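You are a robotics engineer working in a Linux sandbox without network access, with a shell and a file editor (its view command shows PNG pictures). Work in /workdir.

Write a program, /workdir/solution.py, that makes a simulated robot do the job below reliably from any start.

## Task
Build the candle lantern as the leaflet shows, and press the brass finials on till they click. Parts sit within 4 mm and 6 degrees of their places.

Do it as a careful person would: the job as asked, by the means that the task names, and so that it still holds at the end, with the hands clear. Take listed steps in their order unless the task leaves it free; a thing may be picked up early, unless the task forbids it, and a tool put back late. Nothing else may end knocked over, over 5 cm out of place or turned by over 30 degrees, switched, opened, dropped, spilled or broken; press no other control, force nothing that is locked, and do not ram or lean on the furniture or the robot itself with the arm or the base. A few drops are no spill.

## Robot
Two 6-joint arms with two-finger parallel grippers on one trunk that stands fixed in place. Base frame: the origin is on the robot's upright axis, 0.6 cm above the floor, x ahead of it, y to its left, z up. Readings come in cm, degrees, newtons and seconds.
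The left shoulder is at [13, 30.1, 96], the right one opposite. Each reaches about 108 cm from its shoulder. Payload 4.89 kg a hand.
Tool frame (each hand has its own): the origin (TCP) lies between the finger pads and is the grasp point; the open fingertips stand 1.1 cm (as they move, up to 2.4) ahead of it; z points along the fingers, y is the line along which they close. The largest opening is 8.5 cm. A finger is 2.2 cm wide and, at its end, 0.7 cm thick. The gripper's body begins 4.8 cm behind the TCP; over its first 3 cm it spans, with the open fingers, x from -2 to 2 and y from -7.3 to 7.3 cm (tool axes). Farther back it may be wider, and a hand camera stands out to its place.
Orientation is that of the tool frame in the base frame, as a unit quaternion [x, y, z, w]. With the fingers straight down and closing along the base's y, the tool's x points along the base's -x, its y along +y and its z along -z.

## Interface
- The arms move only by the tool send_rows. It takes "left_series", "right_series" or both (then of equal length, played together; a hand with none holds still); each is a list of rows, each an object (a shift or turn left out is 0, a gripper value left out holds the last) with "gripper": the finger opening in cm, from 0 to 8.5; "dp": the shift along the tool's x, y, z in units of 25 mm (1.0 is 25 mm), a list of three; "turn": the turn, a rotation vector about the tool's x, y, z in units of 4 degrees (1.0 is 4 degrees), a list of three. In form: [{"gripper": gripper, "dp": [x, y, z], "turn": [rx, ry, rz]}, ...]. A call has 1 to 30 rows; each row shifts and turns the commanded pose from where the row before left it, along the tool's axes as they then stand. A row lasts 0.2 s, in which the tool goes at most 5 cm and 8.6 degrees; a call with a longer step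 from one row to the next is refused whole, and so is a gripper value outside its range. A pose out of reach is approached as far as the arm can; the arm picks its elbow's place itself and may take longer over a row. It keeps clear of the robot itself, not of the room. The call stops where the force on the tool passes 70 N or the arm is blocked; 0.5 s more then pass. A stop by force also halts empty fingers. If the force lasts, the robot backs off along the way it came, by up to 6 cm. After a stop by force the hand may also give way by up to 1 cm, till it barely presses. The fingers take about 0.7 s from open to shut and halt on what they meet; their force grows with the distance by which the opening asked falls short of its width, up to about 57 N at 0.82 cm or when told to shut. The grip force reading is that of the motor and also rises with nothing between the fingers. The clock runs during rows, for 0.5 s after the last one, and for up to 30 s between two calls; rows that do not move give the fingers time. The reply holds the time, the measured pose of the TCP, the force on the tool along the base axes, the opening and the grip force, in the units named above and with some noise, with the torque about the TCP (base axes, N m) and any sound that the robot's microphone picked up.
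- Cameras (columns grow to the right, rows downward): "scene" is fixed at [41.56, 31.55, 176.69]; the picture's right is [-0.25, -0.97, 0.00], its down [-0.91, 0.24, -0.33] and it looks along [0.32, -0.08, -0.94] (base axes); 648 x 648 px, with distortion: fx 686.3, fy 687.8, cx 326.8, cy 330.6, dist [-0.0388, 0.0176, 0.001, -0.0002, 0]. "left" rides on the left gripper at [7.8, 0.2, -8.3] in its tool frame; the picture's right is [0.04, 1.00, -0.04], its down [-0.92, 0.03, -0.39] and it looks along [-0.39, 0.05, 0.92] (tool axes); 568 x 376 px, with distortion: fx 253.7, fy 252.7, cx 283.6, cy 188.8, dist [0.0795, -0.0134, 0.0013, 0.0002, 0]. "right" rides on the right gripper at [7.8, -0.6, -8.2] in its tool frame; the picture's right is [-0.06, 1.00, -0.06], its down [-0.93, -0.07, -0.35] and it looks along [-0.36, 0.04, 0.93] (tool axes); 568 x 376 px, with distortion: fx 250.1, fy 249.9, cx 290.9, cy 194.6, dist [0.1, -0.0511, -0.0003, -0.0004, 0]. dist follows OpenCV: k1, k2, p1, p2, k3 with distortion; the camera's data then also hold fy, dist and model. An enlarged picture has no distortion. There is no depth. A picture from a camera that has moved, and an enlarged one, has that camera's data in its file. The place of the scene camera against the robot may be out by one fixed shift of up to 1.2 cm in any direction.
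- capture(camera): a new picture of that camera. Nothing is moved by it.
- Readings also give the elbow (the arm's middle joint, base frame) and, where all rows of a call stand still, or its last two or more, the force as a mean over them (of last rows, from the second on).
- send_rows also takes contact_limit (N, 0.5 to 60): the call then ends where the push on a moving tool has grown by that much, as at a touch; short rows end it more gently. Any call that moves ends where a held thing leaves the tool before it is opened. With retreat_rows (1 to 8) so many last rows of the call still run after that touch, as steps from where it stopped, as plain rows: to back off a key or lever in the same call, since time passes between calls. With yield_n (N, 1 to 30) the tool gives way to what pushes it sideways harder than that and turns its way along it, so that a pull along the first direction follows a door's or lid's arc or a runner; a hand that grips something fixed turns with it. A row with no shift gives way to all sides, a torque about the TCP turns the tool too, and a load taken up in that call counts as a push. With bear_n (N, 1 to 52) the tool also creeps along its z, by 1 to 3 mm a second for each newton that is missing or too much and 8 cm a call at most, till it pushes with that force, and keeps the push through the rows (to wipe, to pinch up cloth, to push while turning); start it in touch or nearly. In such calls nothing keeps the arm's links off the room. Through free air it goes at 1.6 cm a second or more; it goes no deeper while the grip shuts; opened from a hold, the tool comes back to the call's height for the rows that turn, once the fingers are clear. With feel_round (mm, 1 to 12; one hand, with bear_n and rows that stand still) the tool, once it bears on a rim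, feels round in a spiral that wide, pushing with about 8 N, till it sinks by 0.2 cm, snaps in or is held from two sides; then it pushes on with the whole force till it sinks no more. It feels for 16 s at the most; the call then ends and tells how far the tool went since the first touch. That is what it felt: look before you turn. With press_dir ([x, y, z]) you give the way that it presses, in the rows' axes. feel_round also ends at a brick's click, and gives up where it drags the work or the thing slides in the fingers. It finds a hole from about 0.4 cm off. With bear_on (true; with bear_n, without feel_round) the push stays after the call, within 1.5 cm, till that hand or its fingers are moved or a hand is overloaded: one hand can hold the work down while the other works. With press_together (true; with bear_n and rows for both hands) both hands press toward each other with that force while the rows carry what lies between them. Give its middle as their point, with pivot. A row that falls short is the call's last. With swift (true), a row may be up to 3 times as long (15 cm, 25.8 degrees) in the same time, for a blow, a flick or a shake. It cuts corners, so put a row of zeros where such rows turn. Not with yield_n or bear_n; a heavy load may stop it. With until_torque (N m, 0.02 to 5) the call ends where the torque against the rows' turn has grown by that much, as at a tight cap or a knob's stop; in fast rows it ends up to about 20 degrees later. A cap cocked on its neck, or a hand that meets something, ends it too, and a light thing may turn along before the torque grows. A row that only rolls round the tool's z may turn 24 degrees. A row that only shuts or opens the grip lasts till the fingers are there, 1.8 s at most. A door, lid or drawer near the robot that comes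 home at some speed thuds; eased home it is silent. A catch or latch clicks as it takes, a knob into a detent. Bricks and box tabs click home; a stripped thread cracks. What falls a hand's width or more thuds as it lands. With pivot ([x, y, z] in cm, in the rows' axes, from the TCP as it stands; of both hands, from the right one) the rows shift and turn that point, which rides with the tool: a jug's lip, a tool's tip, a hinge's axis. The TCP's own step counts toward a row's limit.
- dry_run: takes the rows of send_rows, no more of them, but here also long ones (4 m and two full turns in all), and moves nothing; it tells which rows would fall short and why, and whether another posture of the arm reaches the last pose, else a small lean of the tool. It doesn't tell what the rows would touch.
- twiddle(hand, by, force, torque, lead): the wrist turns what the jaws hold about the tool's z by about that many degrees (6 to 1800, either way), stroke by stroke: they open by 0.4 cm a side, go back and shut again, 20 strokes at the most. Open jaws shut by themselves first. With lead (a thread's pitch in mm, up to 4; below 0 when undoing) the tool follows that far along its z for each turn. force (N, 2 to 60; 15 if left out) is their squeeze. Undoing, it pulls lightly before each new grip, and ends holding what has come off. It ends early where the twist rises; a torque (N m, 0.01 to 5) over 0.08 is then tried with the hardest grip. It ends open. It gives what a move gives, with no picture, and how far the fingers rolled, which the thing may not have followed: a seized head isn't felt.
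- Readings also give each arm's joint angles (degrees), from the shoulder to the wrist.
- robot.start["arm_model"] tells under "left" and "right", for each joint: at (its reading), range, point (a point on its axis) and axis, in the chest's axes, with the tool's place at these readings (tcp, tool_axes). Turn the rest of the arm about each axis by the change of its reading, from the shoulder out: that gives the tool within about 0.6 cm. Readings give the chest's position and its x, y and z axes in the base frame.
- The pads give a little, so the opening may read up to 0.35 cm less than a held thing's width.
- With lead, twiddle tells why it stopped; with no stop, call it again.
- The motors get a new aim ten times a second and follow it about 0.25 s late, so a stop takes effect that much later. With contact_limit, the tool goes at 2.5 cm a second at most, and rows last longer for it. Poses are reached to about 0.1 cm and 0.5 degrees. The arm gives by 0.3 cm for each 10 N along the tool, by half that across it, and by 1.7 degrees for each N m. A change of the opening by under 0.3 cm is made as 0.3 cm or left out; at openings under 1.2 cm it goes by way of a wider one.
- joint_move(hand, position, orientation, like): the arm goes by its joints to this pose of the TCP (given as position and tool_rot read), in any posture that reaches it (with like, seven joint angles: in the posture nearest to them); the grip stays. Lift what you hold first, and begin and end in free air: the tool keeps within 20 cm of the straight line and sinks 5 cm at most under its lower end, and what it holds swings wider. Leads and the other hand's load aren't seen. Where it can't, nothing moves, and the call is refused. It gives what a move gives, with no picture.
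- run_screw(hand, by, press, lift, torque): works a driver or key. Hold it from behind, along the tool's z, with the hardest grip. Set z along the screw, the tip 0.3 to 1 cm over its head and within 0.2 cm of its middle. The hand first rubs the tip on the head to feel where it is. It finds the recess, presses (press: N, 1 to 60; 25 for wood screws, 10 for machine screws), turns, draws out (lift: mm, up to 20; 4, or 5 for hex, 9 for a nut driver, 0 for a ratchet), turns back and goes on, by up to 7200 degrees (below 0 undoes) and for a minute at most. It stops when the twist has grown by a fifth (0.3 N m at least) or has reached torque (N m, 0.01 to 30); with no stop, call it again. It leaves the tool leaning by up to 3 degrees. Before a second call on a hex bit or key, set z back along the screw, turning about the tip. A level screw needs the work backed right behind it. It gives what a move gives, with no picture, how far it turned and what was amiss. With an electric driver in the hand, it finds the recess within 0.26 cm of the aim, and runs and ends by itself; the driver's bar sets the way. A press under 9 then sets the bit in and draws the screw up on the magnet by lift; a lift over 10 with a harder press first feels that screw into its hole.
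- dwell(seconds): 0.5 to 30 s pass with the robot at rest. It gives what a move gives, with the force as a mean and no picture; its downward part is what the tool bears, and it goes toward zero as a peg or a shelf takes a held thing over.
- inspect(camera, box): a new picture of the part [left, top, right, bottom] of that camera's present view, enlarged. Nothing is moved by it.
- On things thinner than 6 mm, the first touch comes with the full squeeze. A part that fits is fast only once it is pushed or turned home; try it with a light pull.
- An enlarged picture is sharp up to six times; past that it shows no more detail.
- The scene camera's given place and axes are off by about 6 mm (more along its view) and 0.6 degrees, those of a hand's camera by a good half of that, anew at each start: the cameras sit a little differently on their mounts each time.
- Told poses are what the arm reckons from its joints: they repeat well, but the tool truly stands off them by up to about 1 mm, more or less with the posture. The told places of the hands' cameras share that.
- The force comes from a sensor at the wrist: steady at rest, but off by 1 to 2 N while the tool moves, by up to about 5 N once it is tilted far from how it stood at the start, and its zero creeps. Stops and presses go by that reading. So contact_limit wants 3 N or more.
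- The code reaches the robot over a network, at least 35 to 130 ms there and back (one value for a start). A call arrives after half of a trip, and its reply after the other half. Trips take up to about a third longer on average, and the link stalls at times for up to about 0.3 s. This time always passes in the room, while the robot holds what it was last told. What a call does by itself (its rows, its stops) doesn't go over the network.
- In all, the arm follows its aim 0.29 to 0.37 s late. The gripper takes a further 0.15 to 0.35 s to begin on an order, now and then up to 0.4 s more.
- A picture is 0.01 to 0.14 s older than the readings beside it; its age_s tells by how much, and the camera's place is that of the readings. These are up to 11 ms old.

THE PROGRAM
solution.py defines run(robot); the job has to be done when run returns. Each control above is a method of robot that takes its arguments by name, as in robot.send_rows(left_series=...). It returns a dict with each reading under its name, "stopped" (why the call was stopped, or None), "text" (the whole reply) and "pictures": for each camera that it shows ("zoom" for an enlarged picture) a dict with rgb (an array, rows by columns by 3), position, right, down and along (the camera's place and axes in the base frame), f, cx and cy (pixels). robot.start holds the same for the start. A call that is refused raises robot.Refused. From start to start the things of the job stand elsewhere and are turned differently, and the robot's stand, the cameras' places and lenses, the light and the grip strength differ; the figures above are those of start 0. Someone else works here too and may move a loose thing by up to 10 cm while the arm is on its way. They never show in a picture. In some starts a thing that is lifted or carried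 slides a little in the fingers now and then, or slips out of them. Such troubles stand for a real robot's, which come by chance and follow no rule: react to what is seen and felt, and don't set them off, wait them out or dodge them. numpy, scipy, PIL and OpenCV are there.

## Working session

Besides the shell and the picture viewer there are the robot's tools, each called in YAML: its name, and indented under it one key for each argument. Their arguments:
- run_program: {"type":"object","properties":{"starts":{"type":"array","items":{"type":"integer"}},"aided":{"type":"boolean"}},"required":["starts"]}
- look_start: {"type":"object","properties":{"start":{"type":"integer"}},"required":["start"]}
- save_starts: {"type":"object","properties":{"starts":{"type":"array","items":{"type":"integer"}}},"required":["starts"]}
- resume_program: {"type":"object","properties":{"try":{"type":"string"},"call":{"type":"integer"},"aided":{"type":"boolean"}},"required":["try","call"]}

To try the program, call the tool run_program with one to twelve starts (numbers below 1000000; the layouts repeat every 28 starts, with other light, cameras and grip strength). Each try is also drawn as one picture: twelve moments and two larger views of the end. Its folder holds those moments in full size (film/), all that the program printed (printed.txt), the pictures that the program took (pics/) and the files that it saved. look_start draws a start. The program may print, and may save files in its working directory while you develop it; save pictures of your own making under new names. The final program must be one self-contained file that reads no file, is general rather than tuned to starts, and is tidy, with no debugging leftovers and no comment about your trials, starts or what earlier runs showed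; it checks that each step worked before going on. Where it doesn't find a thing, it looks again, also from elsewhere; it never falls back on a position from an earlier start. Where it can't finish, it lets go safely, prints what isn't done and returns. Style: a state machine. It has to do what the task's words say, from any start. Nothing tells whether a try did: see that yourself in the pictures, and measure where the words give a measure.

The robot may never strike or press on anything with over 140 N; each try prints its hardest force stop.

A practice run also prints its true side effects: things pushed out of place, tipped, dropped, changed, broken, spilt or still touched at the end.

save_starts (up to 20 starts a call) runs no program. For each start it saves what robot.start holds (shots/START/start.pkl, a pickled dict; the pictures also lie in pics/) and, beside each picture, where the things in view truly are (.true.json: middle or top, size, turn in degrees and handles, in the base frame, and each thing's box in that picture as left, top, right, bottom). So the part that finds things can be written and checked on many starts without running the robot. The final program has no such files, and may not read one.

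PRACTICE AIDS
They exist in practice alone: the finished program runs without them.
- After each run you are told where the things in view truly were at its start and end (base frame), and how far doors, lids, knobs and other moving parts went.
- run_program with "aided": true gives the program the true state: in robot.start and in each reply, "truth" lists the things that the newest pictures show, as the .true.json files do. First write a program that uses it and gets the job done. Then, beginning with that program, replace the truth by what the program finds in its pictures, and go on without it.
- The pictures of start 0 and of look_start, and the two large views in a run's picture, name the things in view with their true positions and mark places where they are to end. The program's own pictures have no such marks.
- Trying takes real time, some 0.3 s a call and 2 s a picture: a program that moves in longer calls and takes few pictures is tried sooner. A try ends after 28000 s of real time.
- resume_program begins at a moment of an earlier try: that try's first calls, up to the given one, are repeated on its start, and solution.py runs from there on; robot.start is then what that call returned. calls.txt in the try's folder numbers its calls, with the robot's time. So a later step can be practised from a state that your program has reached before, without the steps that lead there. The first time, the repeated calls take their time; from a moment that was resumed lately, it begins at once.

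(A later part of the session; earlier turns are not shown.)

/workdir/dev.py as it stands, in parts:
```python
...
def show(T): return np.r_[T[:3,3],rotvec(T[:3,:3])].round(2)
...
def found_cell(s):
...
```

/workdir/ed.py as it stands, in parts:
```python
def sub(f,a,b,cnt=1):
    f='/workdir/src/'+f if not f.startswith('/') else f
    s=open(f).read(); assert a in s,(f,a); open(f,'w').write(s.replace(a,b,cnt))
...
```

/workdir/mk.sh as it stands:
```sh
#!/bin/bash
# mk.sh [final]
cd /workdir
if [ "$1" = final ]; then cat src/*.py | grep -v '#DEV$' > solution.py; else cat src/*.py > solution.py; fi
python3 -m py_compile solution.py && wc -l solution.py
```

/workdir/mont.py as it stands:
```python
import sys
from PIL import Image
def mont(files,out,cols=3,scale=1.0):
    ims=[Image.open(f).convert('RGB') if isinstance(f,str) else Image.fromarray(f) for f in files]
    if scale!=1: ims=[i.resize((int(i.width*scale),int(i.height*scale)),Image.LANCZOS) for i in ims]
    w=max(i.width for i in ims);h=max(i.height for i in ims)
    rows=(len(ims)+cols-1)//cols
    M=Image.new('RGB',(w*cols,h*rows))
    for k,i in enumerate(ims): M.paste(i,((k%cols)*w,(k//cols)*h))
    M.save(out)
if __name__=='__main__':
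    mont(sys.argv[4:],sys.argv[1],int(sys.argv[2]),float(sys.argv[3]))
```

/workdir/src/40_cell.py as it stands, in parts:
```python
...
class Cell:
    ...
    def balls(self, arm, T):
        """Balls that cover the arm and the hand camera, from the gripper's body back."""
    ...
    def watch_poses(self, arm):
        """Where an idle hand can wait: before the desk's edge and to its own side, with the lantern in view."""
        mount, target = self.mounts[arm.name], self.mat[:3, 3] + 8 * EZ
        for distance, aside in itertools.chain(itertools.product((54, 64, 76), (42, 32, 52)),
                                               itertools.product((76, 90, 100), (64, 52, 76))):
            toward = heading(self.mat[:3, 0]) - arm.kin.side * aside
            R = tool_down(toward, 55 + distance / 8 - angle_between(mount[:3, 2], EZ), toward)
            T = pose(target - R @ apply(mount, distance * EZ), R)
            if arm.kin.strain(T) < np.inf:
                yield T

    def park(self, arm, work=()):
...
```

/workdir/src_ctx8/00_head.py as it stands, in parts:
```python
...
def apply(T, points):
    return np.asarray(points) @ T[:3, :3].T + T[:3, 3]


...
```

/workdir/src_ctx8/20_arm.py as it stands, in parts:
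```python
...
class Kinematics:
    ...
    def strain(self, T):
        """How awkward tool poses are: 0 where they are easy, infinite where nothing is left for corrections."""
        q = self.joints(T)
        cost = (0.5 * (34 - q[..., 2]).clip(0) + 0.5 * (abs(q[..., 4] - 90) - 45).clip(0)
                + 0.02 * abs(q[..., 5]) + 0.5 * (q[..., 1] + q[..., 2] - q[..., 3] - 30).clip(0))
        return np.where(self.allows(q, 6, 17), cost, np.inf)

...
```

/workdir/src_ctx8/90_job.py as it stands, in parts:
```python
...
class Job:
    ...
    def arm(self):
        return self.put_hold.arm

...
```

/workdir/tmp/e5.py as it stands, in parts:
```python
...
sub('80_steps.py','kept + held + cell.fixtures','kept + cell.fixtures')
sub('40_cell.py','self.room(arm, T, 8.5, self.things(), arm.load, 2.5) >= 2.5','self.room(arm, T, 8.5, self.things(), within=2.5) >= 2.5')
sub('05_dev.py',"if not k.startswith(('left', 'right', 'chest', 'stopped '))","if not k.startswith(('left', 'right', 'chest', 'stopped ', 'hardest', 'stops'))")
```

```bash
cd /workdir && cat > tmp/wl.py <<'E'
from dev import *
for s in (0,1,2,3,5,9,10,12,13,16,17):
    try: c,_=found_cell(s)
    except Exception as e: continue
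    a=c.arms['left']
    out=[]
    for T in c.watch_poses(a):
        P,R=c.balls(a,T);out.append(round(float((apply(inv(c.mat),P)[:,1]+R).max())))
    print(s,show(c.mat)[[0,1,5]],apply(inv(c.mat),a.kin.origin).round(),out)
E
./py tmp/wl.py
```

```text
0 [84.18 16.61 -2.91] [-79.  21.  19.] [43, 38, 49, 45, 37, 53, 52, 41, 62, 71, 62, 77, 83, 72, 92, 80]
1 [86.34 18.2  -0.94] [-81.  22.  19.] [47, 41, 52, 49, 41, 57, 57, 46, 65, 73, 65, 86, 77, 85]
2 [ 86.1    1.25 -12.71] [-87.  22.  19.] [45, 40, 50, 48, 41, 55, 52, 42, 61, 70, 61, 82, 72, 80]
3 [85.26  2.05 -9.07] [-85.  27.  19.] [47, 42, 52, 50, 43, 57, 54, 44, 62, 72, 62, 78, 83, 74, 93, 82]
5 [83.7   0.07 -8.28] [-83.  30.  19.] [50, 45, 54, 54, 47, 60, 57, 48, 66, 74, 66, 85, 77, 85]
10 [87.83 10.16 -9.07] [-86.  19.  18.] [46, 40, 52, 50, 42, 57, 57, 46, 65, 74, 65, 77, 85]
12 [85.84 14.75 -5.81] [-82.  19.  18.] [46, 40, 51, 49, 42, 56, 57, 47, 65, 72, 65, 76, 85]
13 [ 86.04  -2.69 -13.08] [-88.  25.  19.] [46, 40, 52, 49, 42, 56, 52, 41, 62, 71, 62, 83, 72, 92, 80]
16 [ 90.32   4.81 -11.49] [-90.  20.  19.] [45, 39, 51, 48, 40, 55, 53, 42, 62, 71, 62, 83, 73, 81]
17 [80.99 30.69  7.27] [-73.  21.  19.] [43, 37, 48, 45, 37, 53, 53, 43, 62, 70, 62, 75, 83, 73, 92, 81]
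```

```bash
cd /workdir && (timeout 560 ./py tmp/plan.py 1 > tmp/o1.txt & WALL=43 WZ=24 timeout 560 ./py tmp/plan.py v 1 > tmp/o2.txt; wait); cut -d'|' -f1 tmp/o1.txt; echo; sed -n 6,32p tmp/o2.txt | cut -c1-200
```

```text
1 71 9 ASIDE-finialL17>0 t:L33>60@-13 L72>18 t:R31>60@-13 L72>18 t:(aside-red)L30>30@1 L31>60@-13 L72>18 t:(aside-red)L18>15@1 (aside-red)L14>15@-11 R36>60@-13 L72>18 r:L30>60@-13 L54>36 r:L30>60@-13 L54>36 r:L30>60@-13 L54>36 r:L37>60@-13 L54>36 

teal L33>60@-13  216 111 2.1 1.8 1.8 [ -3.  48.  73. 109. 121.  86.] [  25.   52.  102.  200.  135. -145.]
teal L33>60@-13 L72>18 105 105 1.4 1.8 0.7 [-12.  55. 110. 209.  25. 136.] [  2.  62.  40. 102.  72. -89.]
    top [-12.  -15.    4.5] 0 False
    finial [-12.    9.4   1.1] 82 False
    finial [-6.1 19.8  1. ] 82 False
    finial [-20.3  21.1   1. ] 81 False
    finial [-11.5  15.    1. ] 90 False
    red [ -9.1 -28.9   2.2] 87 False
    teal [  4.1 -28.9   2. ] 82 False
    red [-14.2  26.2   1.1] 68 False
    teal [ -2.5 -28.9   2.1] 97 False
    red [  0.8 -28.9   2.1] 83 False
    teal [-12.4 -29.    1.1] 68 False
    red [ -5.8 -28.9   2. ] 100 False
[array([-14.,  -1.,   0.]), array([-0., 14.,  0.]), array([  2., -17.,   0.]), array([-12., -42.,  -1.]), array([-12.,  41.,  -1.]), array([ -2., -42.,  -1.])]
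teal (aside-red)L30>30@1  329 98 8.2 1.8 1.8 [ 15.  77.  19.  98.  60. 107.] [  27.   63.   54.  135.  115. -127.]
teal (aside-red)L30>30@1 L31>60@-13  232 127 2.0 1.8 1.8 [ 16.  69.  36. 106.  59. 108.] [ 25.  48. 103. 196. 135.  35.]
teal (aside-red)L30>30@1 L31>60@-13 L72>18 102 66 1.1 1.8 0.7 [-12.  55. 110. 209.  25. 136.] [  4.  46.  75. 139.  91.   3.]
teal (aside-red)L18>15@1  324 64 6.5 1.8 1.8 [ 20.  70.  29.  94.  73. 110.] [ 22.  70.  34. 116.  81. 143.]
teal (aside-red)L18>15@1 (aside-red)L29>30@-11  324 64 2.6 1.8 1.8 [ 18.  57.  61. 124.  61. 109.] [ -12.   46.   89.  142.  119. -104.]
teal (aside-red)L18>15@1 (aside-red)L29>30@-11 R36>60@-13  226 316 4.4 1.8 1.8 [ 26.  49.  80. 133. 126. -58.] [ 34.  61.  83. 204.  94.   2.]
teal (aside-red)L18>15@1 (aside-red)L29>30@-11 R36>60@-13 L72>18 104 148 2.0 1.8 0.7 [-12.  55. 110. 209.  25. 136.] [  2.  46.  70. 116.  72. -89.]
red L30>60@-13  194 10 0.7 1.8 1.8 [ 21.  70.  42. 136.  72. -35.] [  25.   52.  102.  200.  135. -145.]
red L30>60@-13 L54>36 87 2 0.5 1.8 1.1 [ -8.  43. 112. 182.  41. 124.] [ -3.  60.  43. 100.  54. -95.]
red L30>60@-13  192 14 0.8 1.8 1.8 [ 25.  66.  49. 133. 114.  51.] [  25.   52.  102.  200.  135. -145.]
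red L30>60@-13 L54>36 85 2 0.5 1.8 1.1 [ -8.  43. 112. 182.  41. 124.] [ 13.  46.  81. 162.  97.  10.]
red L45>45@-13  195 6 0.7 1.8 1.8 [  -8.   50.   89.  146.  134. -101.] [ 25.  44.  87. 135. 135.  83.]
```

```bash
cd /workdir && cat src/70_plan.py
```

```text
# ---------------------------------------------------------------- the leaflet's steps, and how parts can be held

# A part's place in the base's frame; how far above it the part enters; how far above it the fingers let go.
Step = collections.namedtuple("Step", "kind seat lead short")
Grip = collections.namedtuple("Grip", "T width back cost")


def leaflet_steps(kit, tiers):
    """The steps in the leaflet's order; within each, the far places come first."""
    corners = [np.array([a, b, 0]) * kit.pitch for a, b in QUADRANTS]
    steps = [Step("post", pose(corner), kit.tenon_length, 0) for corner in corners]
    steps.append(Step("candle", pose(), kit.ring_height, 0))
    for (tier, colour), yaw in itertools.product(enumerate(tiers), (90, 0, 180, 270)):
        seat = pose(R=rot(EZ, yaw)) @ pose((0, -kit.pitch, (2 * tier + 1) * kit.slat_rise))
        steps.append(Step(colour, seat, kit.post_height - 2 * tier * kit.slat_rise, 0 if tier else 0.9))
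    steps.append(Step("top", pose(kit.post_height * EZ, rot(EZ, 90)), kit.peg_length, 0))
    return steps + [Step("finial", pose(corner + (kit.post_height + kit.top_thick) * EZ),
                         kit.peg_length - kit.top_thick, 0.3) for corner in corners]


def symmetries(kind):
    """The turns that leave a part as it is."""
    if kind in SLATS:
        return np.array([pose()] + [pose(R=rot(axis, 180)) for axis in (EX, EY, EZ)])
    return np.array([pose(R=rot(EZ, yaw)) for yaw in range(0, 360, dict(base=360, top=180, post=90).get(kind, 15))])


def grip_at(solid, T, width, cost=0.0):
    """The grip with the tool at T in the part's frame; back is how far the tool must draw back to be clear."""
    return Grip(T, width, fingertip(width) - apply(inv(T), solid.vertices)[:, 2].min() + 0.9, cost)


def standoff(T, grip, share=1.0):
    return T @ pose(-share * grip.back * EZ)


@functools.cache
def grips(kit, kind):
    """The ways to hold a part. The fingers lean about the line along which they close."""
    found = []

    def add(point, lean, depth, width, cost, aside=0.0, frame=np.eye(3)):
        R = frame @ rot(EY, lean) @ tool_down()
        found.append(grip_at(kit.solids[kind], pose(point + R @ (aside, 0, depth - fingertip(width)), R), width, cost))

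    def skimming(lean, lowest, edge=PAD_HALF):
        """The depth at which the pads' lowest corner lies so far under the point."""
        return (lowest - edge * abs(math.sin(math.radians(lean)))) / math.cos(math.radians(lean))

    if kind == "base":
        for lean, yaw in itertools.product((0, -8, 8, -16, 16, 24), range(0, 360, 15)):
            add(kit.ring_height * EZ, lean, skimming(lean, 0.6), 2 * kit.ring_out, 0.3 * abs(lean), frame=rot(EZ, yaw))
    elif kind == "post":
        for lean, depth in itertools.product(range(-130, 131, 10), (1.3, 0.85, 0.3)):
            add((kit.post_height - 1.8) * EZ, lean, depth, 2 * kit.post_half, 0.15 * abs(lean) + 10 * (1.3 - depth))
        for lean, depth in itertools.product((-120, -105, -90, -75, -60, 60, 75, 90, 105, 120), (0.85, 0.5)):
            add(2.5 * EZ, lean, depth, 2 * kit.post_half, 30 - 10 * depth)
    elif kind == "candle":
        for lean, below in itertools.product(range(-130, 131, 10), (2.0, 5.0)):
            if below < 3 or abs(lean) > 55:
                add((kit.candle_height - below) * EZ, lean, 1.0, 2 * kit.candle_radius, 0.15 * abs(lean) + below)
    elif kind == "top":
        for lean, roll in itertools.product(range(-40, 41, 10), range(-30, 31, 10)):
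            add(kit.handle_height * EZ, lean, 1.0, 2 * kit.handle_radius, 0.15 * abs(lean) + 0.6 * abs(roll),
                frame=rot(EX, roll))
    elif kind == "finial":
        for lean, (depth, aside) in itertools.product(range(-150, 151, 10), ((0.8, 0), (0.6, 0), (0.55, 0.45))):
            add((kit.finial_height - kit.head) * EZ, lean, depth, 2 * kit.head,
                0.1 * abs(lean) + 20 * (0.8 - depth) + 10 * aside, aside * np.sign(lean * (abs(lean) - 90)))
        for skew, (depth, aside) in itertools.product(range(-54, 55, 18), ((0.8, 0), (0.54, 0.45), (0.54, -0.45))):
            across, rim = rot(EY, skew) @ EZ, -np.sign(skew) * kit.stem * EX
            crown = (kit.finial_height - kit.head) * EZ + kit.head * across
            add((crown + rim) / 2, 0, depth, (crown - rim) @ across, 30 + 0.5 * abs(skew) + 20 * abs(aside), aside,
                rot(EY, skew) @ rot(EX, 90))
    else:
        for lean, x, depth in itertools.product(range(-45, 46, 9), range(-2, 3), (1.3, 0.85, 0.5)):
            add(np.array([x, 0, kit.waist]), lean, depth, 2 * kit.slat_thick,
                0.15 * abs(lean) + 1.5 * abs(x) + 20 * (1.3 - depth))
        for lean, x, (out, depth) in itertools.product(range(-36, 37, 18), (-1, 1), ((-0.5, 0.55), (0.3, 1.5))):
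            add(np.array([x * (kit.slat_half + out), 0, kit.slat_rise]), lean, depth, 2 * kit.slat_thick, 36 + 20 * out)
        for lean, z, depth in itertools.product(range(54, 127, 18), (-1, 0, 1), (1.3, 0.7)):
            add(np.array([kit.slat_half, 0, z]), lean, depth, 2 * kit.slat_thick, 50 - 15 * depth)
        across = (0, kit.waist), (kit.slat_half - 0.8, kit.slat_rise)
        for lean, (x, half) in itertools.product(range(-60, 61, 15), across):
            aside = PAD_HALF * np.clip(lean / 35, -1, 1)
            add(np.array([x, 0.1 - kit.slat_thick, 0]), lean, skimming(lean, 0, PAD_HALF - abs(aside)), 2 * half,
                0.3 * abs(lean), aside, rot(EX, -90))
    return found


# ---------------------------------------------------------------- planning the moves

# A pose of a part; the straight way that it needs above that; the loose part that lies there, if any.
Spot = collections.namedtuple("Spot", "T lead cost part", defaults=(0.0, None))
Hold = collections.namedtuple("Hold", "arm spot grip T opening")

# The ways to set a part down for a new grip: its turn, the range of its headings, the cost.
UPENDED, ON_SIDE = rot(EY, 90), rot(EX, 90)
SLAT_STANDS = ((np.eye(3), 180, 0), (UPENDED, 180, 25), (ON_SIDE, 180, 5))
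STANDS = dict(base=(), top=((np.eye(3), 180, 0),), post=((np.eye(3), 90, 25), (ON_SIDE, 360, 10)),
              candle=((np.eye(3), 1, 0), (UPENDED, 360, 25)), finial=((np.eye(3), 1, 0), (UPENDED, 360, 10)),
              teal=SLAT_STANDS, red=SLAT_STANDS)


def spot_of(cell, part):
    """Where a loose part lies. A round one is taken as rolled so that its y is level."""
    R, points = part.T[:3, :3], apply(part.T, probes(part.solid))
    if part.kind in ROUND:
        R = rot(EZ, heading(R[:, 2])) @ rot(EY, angle_between(R[:, 2], EZ))
    leads = [2.4 if part.kind == "post" else 1.7]
    leads += [rise + 0.9 for rise in np.arange(0, 14, 0.6) if clearance(points + rise * EZ, 0.0, cell.built, 0.3) < 0.3]
    return Spot(pose(part.T[:3, 3], R), max(leads), 0.0, part)


def seat_of(base, step):
    return Spot(shifted(base @ step.seat, step.short * EZ), step.lead - step.short + 0.6)


def bare_places(cell, kind):
    """A few places with room for such a part: best amid the mat and well away from all else, last beside the mat."""
    corners = cell.ground[-1].solid.vertices[:, :2]
    low, high = corners.min(0), corners.max(0)
    grid = np.array([(x, y, 0.9) for x in np.arange(low[0], high[0]) for y in np.arange(low[1] - 7, high[1] + 7)])
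    points, inward = apply(cell.mat, grid), np.minimum(grid[:, :2] - low, high - grid[:, :2])
    beside = inward[:, 1] < 0
    room = np.min([distances(points, cell.things(), 12), abs(inward).min(1) + 0.5]
                  + [field.distance(points) - 2 * beside for field in cell.fields], axis=0)
    needed = dict(top=8.5, post=6.5, finial=2.5).get(kind, 4.8)
    drawback = 0.3 * abs(grid[:, 0] - low[0] - 10) + 8 * beside
    for _ in range(7):
        best = np.argmax(np.where(room < needed, -np.inf, room.clip(0, needed + 2) - drawback))
        if room[best] < needed:
            return
        room[np.linalg.norm(points - points[best], axis=1) < 9] = 0
        yield np.r_[points[best, :2], cell.table - MAT_THICKNESS * beside[best]]


def resting(solid, R, place):
    """The pose in which a solid, turned by R, has its middle over a place and its lowest point level with it."""
    return pose(place - np.r_[(R @ solid.centre)[:2], (solid.vertices @ R[2]).min()], R)


def resting_spots(cell, kind):
    """Poses in which a part can be set down."""
    return [Spot(resting(cell.kit.solids[kind], rot(EZ, yaw) @ turn, place), 1.5,
                 cost + 2 * rank + 60 * (place[2] < cell.table))
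            for rank, place in enumerate(bare_places(cell, kind)) for turn, headings, cost in STANDS[kind]
            for yaw in range(0, headings, 30)]


class Planner:
    """Finds the cheapest way to bring a part to a goal, setting it down for a new grip where need be.

    costs holds, for each spot, arm, grip and symmetry, what it costs to hold the part there like that.
    At first it only tells of reach; clearance is looked into for the entries that a best way uses.
    """

    REGRIP, UNTESTED, MOST_MOVES = 60.0, 5.0, 4

    def __init__(self, cell, kind, starts, goals, held=None, whim=0.0):
        """Starts are spots; or there are none, and held is the arm and the grip that hold the part now."""
        self.cell, self.kind, self.held = cell, kind, held
        self.only = starts[0].part if len(starts) == 1 else None  # a part is never in its own way
        self.arms = list(cell.arms.values())
        self.grips = grips(cell.kit, kind) + ([held[1]] if held else [])
        self.spots = starts + goals + resting_spots(cell, kind)
        self.starts, self.goals = np.arange(len(starts)), len(starts) + np.arange(len(goals))
        self.openings = {}
        self.tools = symmetries(kind) @ np.array([grip.T for grip in self.grips])[:, None]
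        self.costs = np.array([self.reach_costs(spot) for spot in self.spots])
        self.costs += whim * cell.random.random(self.costs.shape)

    def reach_costs(self, spot):
        """The first costs for a spot, by arm, grip and symmetry."""
        cell, tools = self.cell, spot.T @ self.tools
        grip, turn = np.nonzero((tools[..., 2, 2] < 0.05) & (abs(tools[..., 2, 1]) < 0.6))
        T, (back, cost) = tools[grip, turn], np.array([(g.back, g.cost) for g in self.grips])[grip].T
        passed = np.array([T] * 3)
        passed[1, :, 2, 3] += spot.lead
        passed[2, :, :3, 3] -= back[:, None] * T[:, :3, 2]
        cost = (cost + spot.cost) / 2 + self.UNTESTED + 12 * (1 + T[:, 2, 2]) + 10 * abs(T[:, 2, 1])
        cost += 20 * (0.5 - T[:, 2, :3] @ unit(cell.mounts["left"][:3, 3] - 4 * EZ)).clip(0)  # a low camera
        failures = sum((np.linalg.norm(offset[:, :3, 3], axis=1) < 5) & (abs(offset[:, 1, 1]) > 0.9)
                       for offset in (inv(failed) @ T for failed in cell.misgrips))
        cost += np.where(failures > 1, np.inf, 50 * failures)
        costs = np.full((len(self.arms),) + tools.shape[:2], np.inf)
        costs[:, grip, turn] = [cost + arm.kin.strain(passed).max(0) + 4 * cell.trespass(arm, T) for arm in self.arms]
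        return costs

    def best_way(self):
        """The entries of costs along the cheapest way, from the first pick to the last release; or None."""
        costs = self.costs.min(3).reshape(len(self.spots), -1)
        lying, holding = np.full(len(costs), np.inf), np.full(costs.shape[1], np.inf)
        lying[self.starts] = 0
        if self.held:
            holding[(self.arms.index(self.held[0]) + 1) * len(self.grips) - 1] = 0
        layers = []
        for move in range(self.MOST_MOVES):
            picks = lying[:, None] + costs
            releases = (picks.min(0) if move or not self.held else holding) + costs
            lying = releases.min(1) + self.REGRIP
            layers.append((picks.argmin(0), releases.argmin(1), lying[self.goals]))
            lying[:self.goals[-1] + 1] = np.inf
        totals = np.array([layer[2] for layer in layers])
        if totals.min() == np.inf:
            return None
        last, goal = np.unravel_index(totals.argmin(), totals.shape)
        way, spot = [], self.goals[goal]
        for picked_at, held_by, _ in layers[last::-1]:
            arm, grip = divmod(held_by[spot], len(self.grips))
            way = [(s, arm, grip, self.costs[s, arm, grip].argmin()) for s in (picked_at[held_by[spot]], spot)] + way
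            spot = way[0][0]
        self.total = totals.min()  #DEV
        return way[1:] if self.held else way

    def tightness(self, entry):
        """What the lack of room costs for an entry. Notes the best opening for it."""
        cell, (arm, spot, grip, T, _) = self.cell, self.hold(entry)
        things = cell.things(but=spot.part or self.only)
        corners = apply(T, fingers(round(grip.width, 1)).vertices)
        if clearance(corners, 0.0, cell.ground) < 0.03 or cell.arm_room(arm, T, things, 0.3) < 0.2:
            return np.inf
        room = -np.inf
        for spare in (0.9, 0.55, 0.35):
            if room < min(spare, 0.5):
                free = min(cell.hand_room(T, grip.width + 2 * spare, things, 0.6), spare + 0.05)
                if free > room + 0.03:
                    room, self.openings[entry] = free, grip.width + 2 * spare
        for share in (0.5, 1.0):
            room = cell.hand_room(standoff(T, grip, share), self.openings[entry], things, room)
        if room < 0.03 or cell.arm_room(arm, standoff(T, grip), things, 0.3) < 0.2:
            return np.inf
        part, others = Thing(cell.kit.solids[self.kind], spot.T), [t for t in cell.loose if t in things]
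        for height in np.arange(spot.lead, 0, -1.2):
            above = shifted(T, height * EZ)
            if (cell.arm_room(arm, above, things, 0.3) < 0.2 or cell.hand_room(above, grip.width, things, 0.1) < 0.03
                    or clearance(apply(part.T, probes(part.solid)) + height * EZ, 0.0, others, 0) < -0.18):
                return np.inf
        return 60 * max(0.5 - room, 0)

    def hold(self, entry):
        spot, arm, grip, turn = entry
        return Hold(self.arms[arm], self.spots[spot], self.grips[grip], self.spots[spot].T @ self.tools[grip, turn],
                    self.openings.get(entry))

    def reachable(self, entry):
        """Whether the hand can get to an entry from above, both empty and with the part."""
        arm, spot, grip, T, opening = self.hold(entry)
        part = Thing(self.cell.kit.solids[self.kind], spot.T, self.kind)
        things = self.cell.things(but=spot.part or self.only)
        aloft = arm.kin.nearest(shifted(T, (self.cell.table + 32 - T[2, 3]) * EZ))
        return (self.cell.route(arm, standoff(T, grip), aloft, opening, things + [part]) is not None
                and (not spot.lead or self.cell.route(arm, shifted(T, spot.lead * EZ), aloft, grip.width, things,
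                                                      part.at(inv(T) @ spot.T)) is not None))

    def first_move(self):
        """The holds for the pick (unless the part is held) and the release of the first move; or None."""
        tested, reached = set(), set()
        while (way := self.best_way()) is not None:
            order = [way[0], way[-1]] + way
            entry = next((e for e in order if e not in tested), None)
            if entry is not None:
                tested.add(entry)
                self.costs[entry] += self.tightness(entry) - self.UNTESTED
                continue
            entry = next((e for e in order if e not in reached), None)
            if entry is None:
                self.way, self.tested = way, tested  #DEV
                return [self.hold(e) for e in way[:1 if self.held else 2]]
            reached.add(entry)
            if not self.reachable(entry):
                self.costs[entry] = np.inf
        self.tested = tested  #DEV
        return None


def lantern_at(kit, base, steps):
    return [Thing(kit.solids[step.kind], base @ step.seat, step.kind) for step in steps]


def base_place(cell, steps):
    """A pose near the base's own at which all slats are within reach, and the loose parts in the way there."""
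    kind = steps[5].kind
    entries = np.array([shifted(s.seat, (s.lead + 1) * EZ) for s in steps if s.kind == kind])
    easy = np.array([g.T for g in grips(cell.kit, kind) if g.T[2, 2] < -0.94 and g.cost < 6])
    tools = (entries[:, None, None] @ symmetries(kind)[[0, 3]] @ easy[:, None]).reshape(len(entries), -1, 4, 4)
    start, points, options = cell.base.T, probes(cell.base.solid), []
    for shift, toward, yaw in itertools.product((0, 1.5, 3, 4.2), range(90, 271, 30), (0, -8, 8, -16, 16, -24, 24)):
        T = start @ pose(rot(EZ, toward) @ EX * shift, rot(EZ, yaw))
        strain = np.min([arm.kin.strain(T @ tools).min(1) for arm in cell.arms.values()], axis=0).max()
        if strain < np.inf:
            if not shift and not yaw:
                return start, []
            swept = np.vstack([apply(P, points) for P in line(start, T, 1.5, 8)])
            in_way = [part for part in cell.loose if clearance(swept, 0.0, [part]) < 0.4]
            options.append((3 * strain + 1.5 * shift + 0.6 * abs(yaw) + 40 * len(in_way), T, in_way))
    return min(options, key=lambda option: option[0])[1:] if options else (start, [])


def hemmed_in(cell, base, steps):
    """The loose parts that could no longer be picked once the lantern has grown on a base at this pose."""
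    ahead = copy.copy(cell)
    for part in cell.loose:
        if np.linalg.norm((part.middle - base[:3, 3])[:2]) < 21:
            turn = [step.kind for step in steps].index(part.kind)
            ahead.built = [cell.base.at(base)] + lantern_at(cell.kit, base, steps[:turn])
            ahead.loose = [other for other in cell.loose if other.kind in [step.kind for step in steps[turn:]]]
            goals = [seat_of(base, step) for step in steps if step.kind == part.kind]
            if Planner(ahead, part.kind, [spot_of(ahead, part)], goals).first_move() is None:
                yield part


def move_aside(cell, part, whim=0.0, held=None):
    """The first move that takes a part to a free place well away from the lantern and from where it is."""
    goals = [spot for spot in resting_spots(cell, part.kind)
             if gap(spot.T, cell.base.T)[0] > 16 and (held or gap(spot.T, part.T)[0] > 4)]
    starts = [] if held else [spot_of(cell, part)]
    return Planner(cell, part.kind, starts, goals, held, whim).first_move() if goals else None


def blockers(cell, part):
    """The loose parts that have to go before this one can be picked, the nearest first."""
    ahead, found = copy.copy(cell), []
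    away = {other: np.linalg.norm(other.middle - part.middle) for other in cell.loose if other is not part}
    near = sorted((other for other in away if away[other] < other.solid.radius + 9), key=away.get)
    ahead.loose = [other for other in cell.loose if other not in near]
    for other in near[::-1] if move_aside(ahead, part) else ():
        ahead.loose.append(other)
        if not move_aside(ahead, part):
            found.insert(0, ahead.loose.pop())
    return found


def ways_out(cell, part):
    """The level shifts that would take a cramped part more into the open and not to the desk's edge, the best first."""
    things, options = cell.things(but=part), []
    front = cell.ground[-1].solid.vertices[:, 0].min()

    def room(shift):
        """The least and the mean room around the part if it is shifted so."""
        moved = part.at(shifted(part.T, shift + 0.3 * EZ))
        least = cell.part_room(moved, things) if cell.part_room(moved, cell.ground) > -0.3 else -np.inf
        return least, distances(apply(moved.T, probes(part.solid)), things, 4).mean()

    (least_now, mean_now), x = room(0), apply(inv(cell.mat), part.middle)[0]
    if outline([part])[:, 2].min() > cell.table + 3:
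        return []
    along = heading(part.T[:3, 0 if part.kind in SLATS else 2])
    for yaw in [along, along + 180, *(heading(cell.base.T[:3, 0]) + np.arange(0, 360, 15))]:
        way, costs = rot(EZ, yaw) @ EX, {}
        for length in range(1, 18):
            (least, mean), nearer = room(length * way), -length * way @ cell.mat[:3, 0]
            if least < min(least_now, 0.4) - 0.2 or nearer > max(x - front - 5, 0.5):
                break
            if mean > mean_now + 0.2 and length > 1:
                costs[length] = 0.2 * length + 0.2 * max(nearer, 0) - 2 * mean
        if costs:
            options += [(costs[length], length * way) for length in {min(costs), min(costs, key=costs.get)}]
    return [shift for _, shift in sorted(options, key=lambda option: option[0])]


def pushes(cell, part):
    """Yields a point behind a part, as near its middle as can be, and the shift for a fingertip from there."""
    things, points = cell.things(but=part), apply(part.T, probes(part.solid)) - part.middle
    levels = [z for z in points[:, 2].min() + (0.2, 1.7) if z < 0.3]
    for aside, shift, z in itertools.product(sorted(np.linspace(-3, 3, 15), key=abs), ways_out(cell, part), levels):
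        way, across = unit(shift), np.cross(EZ, unit(shift))
        off = abs(points @ across - aside)
        tip = part.middle + aside * across + ((points[off < 1.6] @ way).min(initial=0) - 1.9) * way + z * EZ
        track = np.linspace(tip, tip + shift + 0.8 * way, 30)
        if (off.min() < 0.3 and clearance(track, 0.7, things) > 0
                and all(field.distance(track).min() > 0.1 for field in cell.fields)):
            yield tip, track[-1] - tip


def nudge_stroke(cell, part):
    """An arm, and the tool poses between which its shut fingertips push a part more into the open; or None."""
    things = cell.things(but=part)
    for tip, shift in itertools.islice(pushes(cell, part), 60):
        for lean, side, roll in itertools.product((10, 25, 35, 50), range(0, 360, 45), (90, -90, 0, 180)):
            R = tool_down(heading(shift) + roll, lean, heading(shift) + side)
            start = pose(tip - np.r_[fingertip(0) * R[:2, 2], (fingers(0).vertices @ R[2]).min()], R)
            end = shifted(start, shift)
            for arm in cell.arms.values():
                if (arm.kin.strain(np.array([start, end])).max() < np.inf
                        and all(cell.room(arm, T, 0, things, within=0.2) > 0.1 for T in line(start, end, 1.0)[::-1])
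                        and all(cell.room(arm, shifted(start, z * EZ), 0, things + [part]) > 0.1 for z in range(5))):
                    return arm, start, end
    return None
```

```bash
cd /workdir && cat > tmp/e.py <<'E'
exec(open('ed.py').read())
sub('40_cell.py','''            if arm.kin.strain(T) < np.inf:
                yield T
''','''            if arm.kin.strain(T) < np.inf and arm.kin.side * (T[:3, 3] - arm.kin.origin) @ self.mat[:3, 1] < 40:
                yield T
''')
E
python3 tmp/e.py && ./py tmp/wl.py | cut -d']' -f3 && ./mk.sh
```

```text
 [43, 38, 49, 45, 37, 53, 52, 41, 62, 71, 62, 77, 72, 80
 [47, 41, 52, 49, 41, 57, 57, 46, 65, 73, 65, 77
 [45, 40, 50, 48, 41, 55, 52, 42, 61, 70, 61, 72, 80
 [47, 42, 52, 50, 43, 57, 54, 44, 62, 72, 62, 78, 83, 74, 82
 [50, 45, 54, 54, 47, 60, 57, 48, 66, 74, 66, 85, 77, 85
 [46, 40, 52, 50, 42, 57, 57, 46, 65, 74, 65, 77
 [46, 40, 51, 49, 42, 56, 57, 47, 65, 72, 65, 76
 [46, 40, 52, 49, 42, 56, 52, 41, 62, 71, 62, 83, 72, 80
 [45, 39, 51, 48, 40, 55, 53, 42, 62, 71, 62, 73
 [43, 37, 48, 45, 37, 53, 53, 43, 62, 70, 62, 75, 73
2763 solution.py
```

run_program:
  starts: [28,40,38,113,100]

```text
start 28: the program ran to its end; ended at 868 s after 437 calls; force stops 0; side effects: none; picture: runs/034_start28/film.png
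truly, at the start (base frame, cm): grooved post middle [89.4, 44.8, 83.0], turned 87.0 degrees; grooved post middle [89.1, 39.1, 83.0], turned 87.0 degrees; grooved post middle [83.2, 45.1, 83.0], turned 88.0 degrees; grooved post middle [82.9, 39.4, 83.0], turned 174.0 degrees; teal slat middle [72.0, 42.4, 78.6], turned -94.0 degrees; teal slat middle [82.5, -10.1, 78.6], turned 87.0 degrees; teal slat middle [72.8, -11.6, 78.6], turned 87.0 degrees; teal slat middle [88.9, -11.9, 78.6], turned -93.0 degrees; red slat middle [76.9, 42.6, 78.6], turned -93.0 degrees; red slat middle [79.2, -11.4, 78.6], turned 87.0 degrees; red slat middle [76.0, -11.2, 78.6], turned 87.0 degrees; red slat middle [85.7, -11.7, 78.6], turned -93.0 degrees; pillar candle middle [90.4, 30.5, 80.2], turned 78.0 degrees; lantern top middle [72.8, 3.4, 80.9], turned 58.0 degrees; brass finial middle [82.7, 32.3, 77.5], turned 129.0 degrees; brass finial middle [69.6, 21.5, 77.5], turned 83.0 degrees
truly, at the end (base frame, cm): grooved post middle [79.0, 12.0, 83.2], turned -3.0 degrees; grooved post middle [89.3, 21.3, 83.2], turned 87.0 degrees; grooved post middle [79.5, 21.8, 83.2], turned -4.0 degrees; grooved post middle [88.8, 11.4, 83.2], turned 177.0 degrees; teal slat middle [83.9, 11.7, 80.9], turned 177.0 degrees; teal slat middle [84.4, 21.5, 80.9], turned 177.0 degrees; teal slat middle [89.1, 16.4, 80.9], turned 87.0 degrees; teal slat middle [79.2, 16.8, 80.9], turned 87.0 degrees; red slat middle [83.9, 11.7, 85.2], turned 177.0 degrees; red slat middle [84.4, 21.5, 85.2], turned 177.0 degrees; red slat middle [89.1, 16.3, 85.2], turned 87.0 degrees; red slat middle [79.2, 16.8, 85.2], turned 87.0 degrees; pillar candle middle [84.1, 16.6, 82.5], turned 75.0 degrees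; lantern top middle [84.2, 16.7, 90.9], turned -93.0 degrees; brass finial middle [79.0, 12.0, 89.6], turned 155.0 degrees; brass finial middle [88.8, 11.4, 89.6], turned -132.0 degrees
tiers [ 0.034 -0.07 ]
366 pick: the finial is not where it was
The lantern is built, and all four finials clicked.
t 867 n 437 cpu 147

start 40: the program ran to its end; ended at 1008 s after 481 calls; force stops 0; side effects: none; picture: runs/034_start40/film.png
truly, at the start (base frame, cm): grooved post middle [92.5, 42.1, 84.0], turned 177.0 degrees; grooved post middle [91.9, 36.5, 84.0], turned 84.0 degrees; grooved post middle [86.5, 42.7, 84.0], turned 84.0 degrees; grooved post middle [85.9, 37.1, 84.0], turned 80.0 degrees; teal slat middle [77.0, 40.9, 79.7], turned 84.0 degrees; teal slat middle [89.0, -13.7, 79.7], turned 84.0 degrees; teal slat middle [79.5, -12.7, 79.7], turned 84.0 degrees; teal slat middle [80.2, 40.6, 79.7], turned 84.0 degrees; red slat middle [85.8, -13.4, 79.7], turned 84.0 degrees; red slat middle [82.7, -13.0, 79.7], turned -96.0 degrees; red slat middle [76.3, -12.4, 79.7], turned 84.0 degrees; red slat middle [73.2, -12.0, 79.7], turned -96.0 degrees; pillar candle middle [87.8, 26.7, 81.2], turned 73.0 degrees; lantern top middle [73.6, 0.7, 81.9], turned -100.0 degrees; brass finial middle [87.5, 47.3, 78.6], turned -152.0 degrees; brass finial middle [78.0, 26.5, 78.8], turned -86.0 degrees
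truly, at the end (base frame, cm): grooved post middle [81.9, 20.0, 84.2], turned 76.0 degrees; grooved post middle [91.4, 17.8, 84.2], turned 76.0 degrees; grooved post middle [79.6, 10.6, 84.2], turned 76.0 degrees; grooved post middle [89.1, 8.3, 84.2], turned 76.0 degrees; teal slat middle [84.3, 9.5, 82.0], turned -14.0 degrees; teal slat middle [80.8, 15.3, 82.0], turned -104.0 degrees; teal slat middle [90.2, 13.0, 82.0], turned 76.0 degrees; teal slat middle [86.6, 18.9, 82.0], turned -13.0 degrees; red slat middle [80.7, 15.3, 86.2], turned 76.0 degrees; red slat middle [86.6, 18.9, 86.2], turned -14.0 degrees; red slat middle [90.2, 13.1, 86.2], turned 77.0 degrees; red slat middle [84.3, 9.4, 86.2], turned -14.0 degrees; pillar candle middle [85.4, 14.2, 83.5], turned 32.0 degrees; lantern top middle [85.5, 14.2, 91.8], turned 76.0 degrees; brass finial middle [81.9, 20.0, 90.6], turned -139.0 degrees; brass finial middle [91.4, 17.8, 90.6], turned 174.0 degrees
tiers [ 0.047 -0.085]
116 pick: the candle is not where it was
329 carry: the part slipped out of the fingers
The lantern is built, and all four finials clicked.
t 1008 n 481 cpu 179

start 38: the program ran to its end; ended at 817 s after 426 calls; force stops 0; side effects: none; picture: runs/034_start38/film.png
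truly, at the start (base frame, cm): grooved post middle [95.9, 37.2, 84.1], turned 81.0 degrees; grooved post middle [95.0, 31.7, 84.1], turned -13.0 degrees; grooved post middle [89.9, 38.1, 84.1], turned -9.0 degrees; grooved post middle [89.1, 32.6, 84.1], turned 169.0 degrees; teal slat middle [86.5, -16.2, 79.8], turned -100.0 degrees; teal slat middle [83.5, 36.3, 79.8], turned -99.0 degrees; teal slat middle [71.6, -16.5, 79.8], turned 81.0 degrees; teal slat middle [80.4, 36.8, 79.8], turned -99.0 degrees; red slat middle [89.4, -18.3, 79.8], turned -99.0 degrees; red slat middle [83.0, -18.6, 79.8], turned -100.0 degrees; red slat middle [76.9, -16.3, 79.8], turned 81.0 degrees; red slat middle [81.4, -15.4, 79.8], turned -112.0 degrees; pillar candle middle [70.1, 30.3, 81.3], turned 24.0 degrees; lantern top middle [73.2, -3.7, 82.0], turned 88.0 degrees; brass finial middle [100.6, 31.5, 78.6], turned -70.0 degrees; brass finial middle [79.6, 24.0, 78.6], turned -123.0 degrees
truly, at the end (base frame, cm): grooved post middle [78.9, 15.7, 84.2], turned 89.0 degrees; grooved post middle [88.6, 15.5, 84.2], turned 0.0 degrees; grooved post middle [78.8, 6.0, 84.2], turned 0.0 degrees; grooved post middle [88.5, 5.8, 84.2], turned 179.0 degrees; teal slat middle [78.9, 10.8, 82.0], turned 89.0 degrees; teal slat middle [83.7, 5.9, 82.0], turned 179.0 degrees; teal slat middle [88.6, 10.7, 82.0], turned 89.0 degrees; teal slat middle [83.8, 15.6, 82.0], turned 179.0 degrees; red slat middle [78.8, 10.8, 86.3], turned 89.0 degrees; red slat middle [83.7, 5.9, 86.3], turned -1.0 degrees; red slat middle [88.6, 10.7, 86.3], turned 89.0 degrees; red slat middle [83.8, 15.6, 86.3], turned -1.0 degrees; pillar candle middle [83.7, 10.8, 83.5], turned 6.0 degrees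; lantern top middle [83.7, 10.8, 91.9], turned 89.0 degrees; brass finial middle [78.9, 15.7, 90.6], turned -158.0 degrees; brass finial middle [78.8, 6.0, 90.6], turned -158.0 degrees
tiers [ 0.055 -0.093]
189 carry: the part slipped out of the fingers
The lantern is built, and all four finials clicked.
t 817 n 426 cpu 158

start 113: the program ran to its end; ended at 1964 s after 869 calls; force stops 0; side effects: none; picture: runs/034_start113/film.png
truly, at the start (base frame, cm): grooved post middle [90.6, 47.2, 83.5], turned -91.0 degrees; grooved post middle [90.6, 41.4, 83.5], turned -91.0 degrees; grooved post middle [84.4, 47.2, 83.5], turned -91.0 degrees; grooved post middle [84.3, 41.4, 83.5], turned -92.0 degrees; teal slat middle [90.0, -10.7, 78.8], turned -91.0 degrees; teal slat middle [83.5, -10.6, 78.8], turned -91.0 degrees; teal slat middle [73.5, -10.4, 78.0], turned -91.0 degrees; teal slat middle [78.0, 44.4, 79.0], turned -91.0 degrees; red slat middle [86.7, -10.6, 78.8], turned -91.0 degrees; red slat middle [80.2, -10.5, 78.8], turned -91.0 degrees; red slat middle [77.0, -10.5, 79.0], turned -92.0 degrees; red slat middle [74.7, 44.5, 79.0], turned -91.0 degrees; pillar candle middle [66.8, 34.6, 80.6], turned -123.0 degrees; lantern top middle [74.1, 3.5, 81.3], turned -91.0 degrees; brass finial middle [80.6, 37.6, 77.8], turned 91.0 degrees; brass finial middle [74.7, 27.6, 77.8], turned -43.0 degrees
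truly, at the end (base frame, cm): grooved post middle [81.4, 23.3, 83.7], turned -91.0 degrees; grooved post middle [81.3, 13.3, 83.7], turned -91.0 degrees; grooved post middle [91.3, 13.1, 83.7], turned 179.0 degrees; grooved post middle [91.5, 23.2, 83.7], turned -91.0 degrees; teal slat middle [86.3, 13.2, 81.4], turned 179.0 degrees; teal slat middle [86.5, 23.3, 81.4], turned 179.0 degrees; teal slat middle [81.4, 18.3, 81.4], turned 89.0 degrees; teal slat middle [91.4, 18.2, 81.4], turned 89.0 degrees; red slat middle [81.4, 18.3, 85.8], turned -91.0 degrees; red slat middle [86.3, 13.2, 85.8], turned -1.0 degrees; red slat middle [86.5, 23.2, 85.8], turned 179.0 degrees; red slat middle [91.4, 18.1, 85.8], turned 89.0 degrees; pillar candle middle [86.4, 18.3, 82.9], turned -137.0 degrees; lantern top middle [86.3, 18.2, 91.6], turned -91.0 degrees; brass finial middle [81.3, 13.3, 90.3], turned 51.0 degrees; brass finial middle [81.4, 23.3, 90.3], turned 37.0 degrees
tiers [ 0.054 -0.094]
157 nudge: there is no way to bring a teal slat to its place
186 pick: the fingers touched something on their way to the teal slat
255 nudge: there is no way to bring a teal slat to its place
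286 carry: the part slipped out of the fingers
512 pick: the red slat is not where it was
620 nudge: there is no way to bring a red slat to its place
640 nudge: there is no way to bring a red slat to its place
751 carry: the part slipped out of the fingers
The lantern is built, and all four finials clicked.
t 1964 n 869 cpu 536

start 100: the program ran to its end; ended at 1739 s after 760 calls; force stops 0; side effects: none; picture: runs/034_start100/film.png
truly, at the start (base frame, cm): grooved post middle [99.9, 32.2, 83.7], turned 83.0 degrees; grooved post middle [98.7, 26.5, 83.7], turned 78.0 degrees; grooved post middle [93.8, 33.5, 83.7], turned 78.0 degrees; grooved post middle [92.6, 27.8, 83.7], turned 78.0 degrees; teal slat middle [82.4, 35.1, 79.3], turned -113.0 degrees; teal slat middle [84.2, -23.3, 79.3], turned 78.0 degrees; teal slat middle [87.1, 31.9, 79.3], turned -102.0 degrees; teal slat middle [77.8, -22.0, 79.3], turned 78.0 degrees; red slat middle [87.4, -24.0, 79.3], turned 78.0 degrees; red slat middle [81.0, -22.7, 79.3], turned 78.0 degrees; red slat middle [74.6, -21.4, 79.3], turned -102.0 degrees; red slat middle [90.6, -24.7, 79.3], turned -102.0 degrees; pillar candle middle [79.2, 26.3, 80.8], turned -27.0 degrees; lantern top middle [74.8, -7.5, 81.5], turned 152.0 degrees; brass finial middle [84.6, 25.3, 78.1], turned -57.0 degrees; brass finial middle [85.2, 16.8, 78.1], turned -177.0 degrees
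truly, at the end (base frame, cm): grooved post middle [84.8, 12.5, 83.9], turned 57.0 degrees; grooved post middle [93.1, 6.9, 83.9], turned 57.0 degrees; grooved post middle [79.2, 4.1, 83.9], turned -34.0 degrees; grooved post middle [87.6, -1.4, 83.9], turned 56.0 degrees; teal slat middle [88.9, 9.6, 81.6], turned 146.0 degrees; teal slat middle [82.0, 8.2, 81.6], turned -124.0 degrees; teal slat middle [83.4, 1.3, 81.6], turned 146.0 degrees; teal slat middle [90.3, 2.7, 81.6], turned -123.0 degrees; red slat middle [90.3, 2.8, 86.0], turned -123.0 degrees; red slat middle [88.9, 9.6, 86.0], turned 146.0 degrees; red slat middle [83.4, 1.3, 86.0], turned -33.0 degrees; pillar candle middle [86.1, 5.5, 83.2], turned -54.0 degrees; lantern top middle [86.2, 5.5, 91.8], turned -123.0 degrees; brass finial middle [79.2, 4.1, 90.5], turned -160.0 degrees; brass finial middle [84.8, 12.4, 90.5], turned 176.0 degrees; brass finial middle [93.1, 6.9, 90.5], turned 79.0 degrees
tiers [ 0.043 -0.081]
162 carry: the part slipped out of the fingers
226 carry: the part slipped out of the fingers
289 carry: the part slipped out of the fingers
338 carry: the part slipped out of the fingers
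415 nudge: there is no way to bring a teal slat to its place
696 nudge: there is no way to bring a finial to its place
The lantern is built, and all four finials clicked.
t 1739 n 760 cpu 399
```

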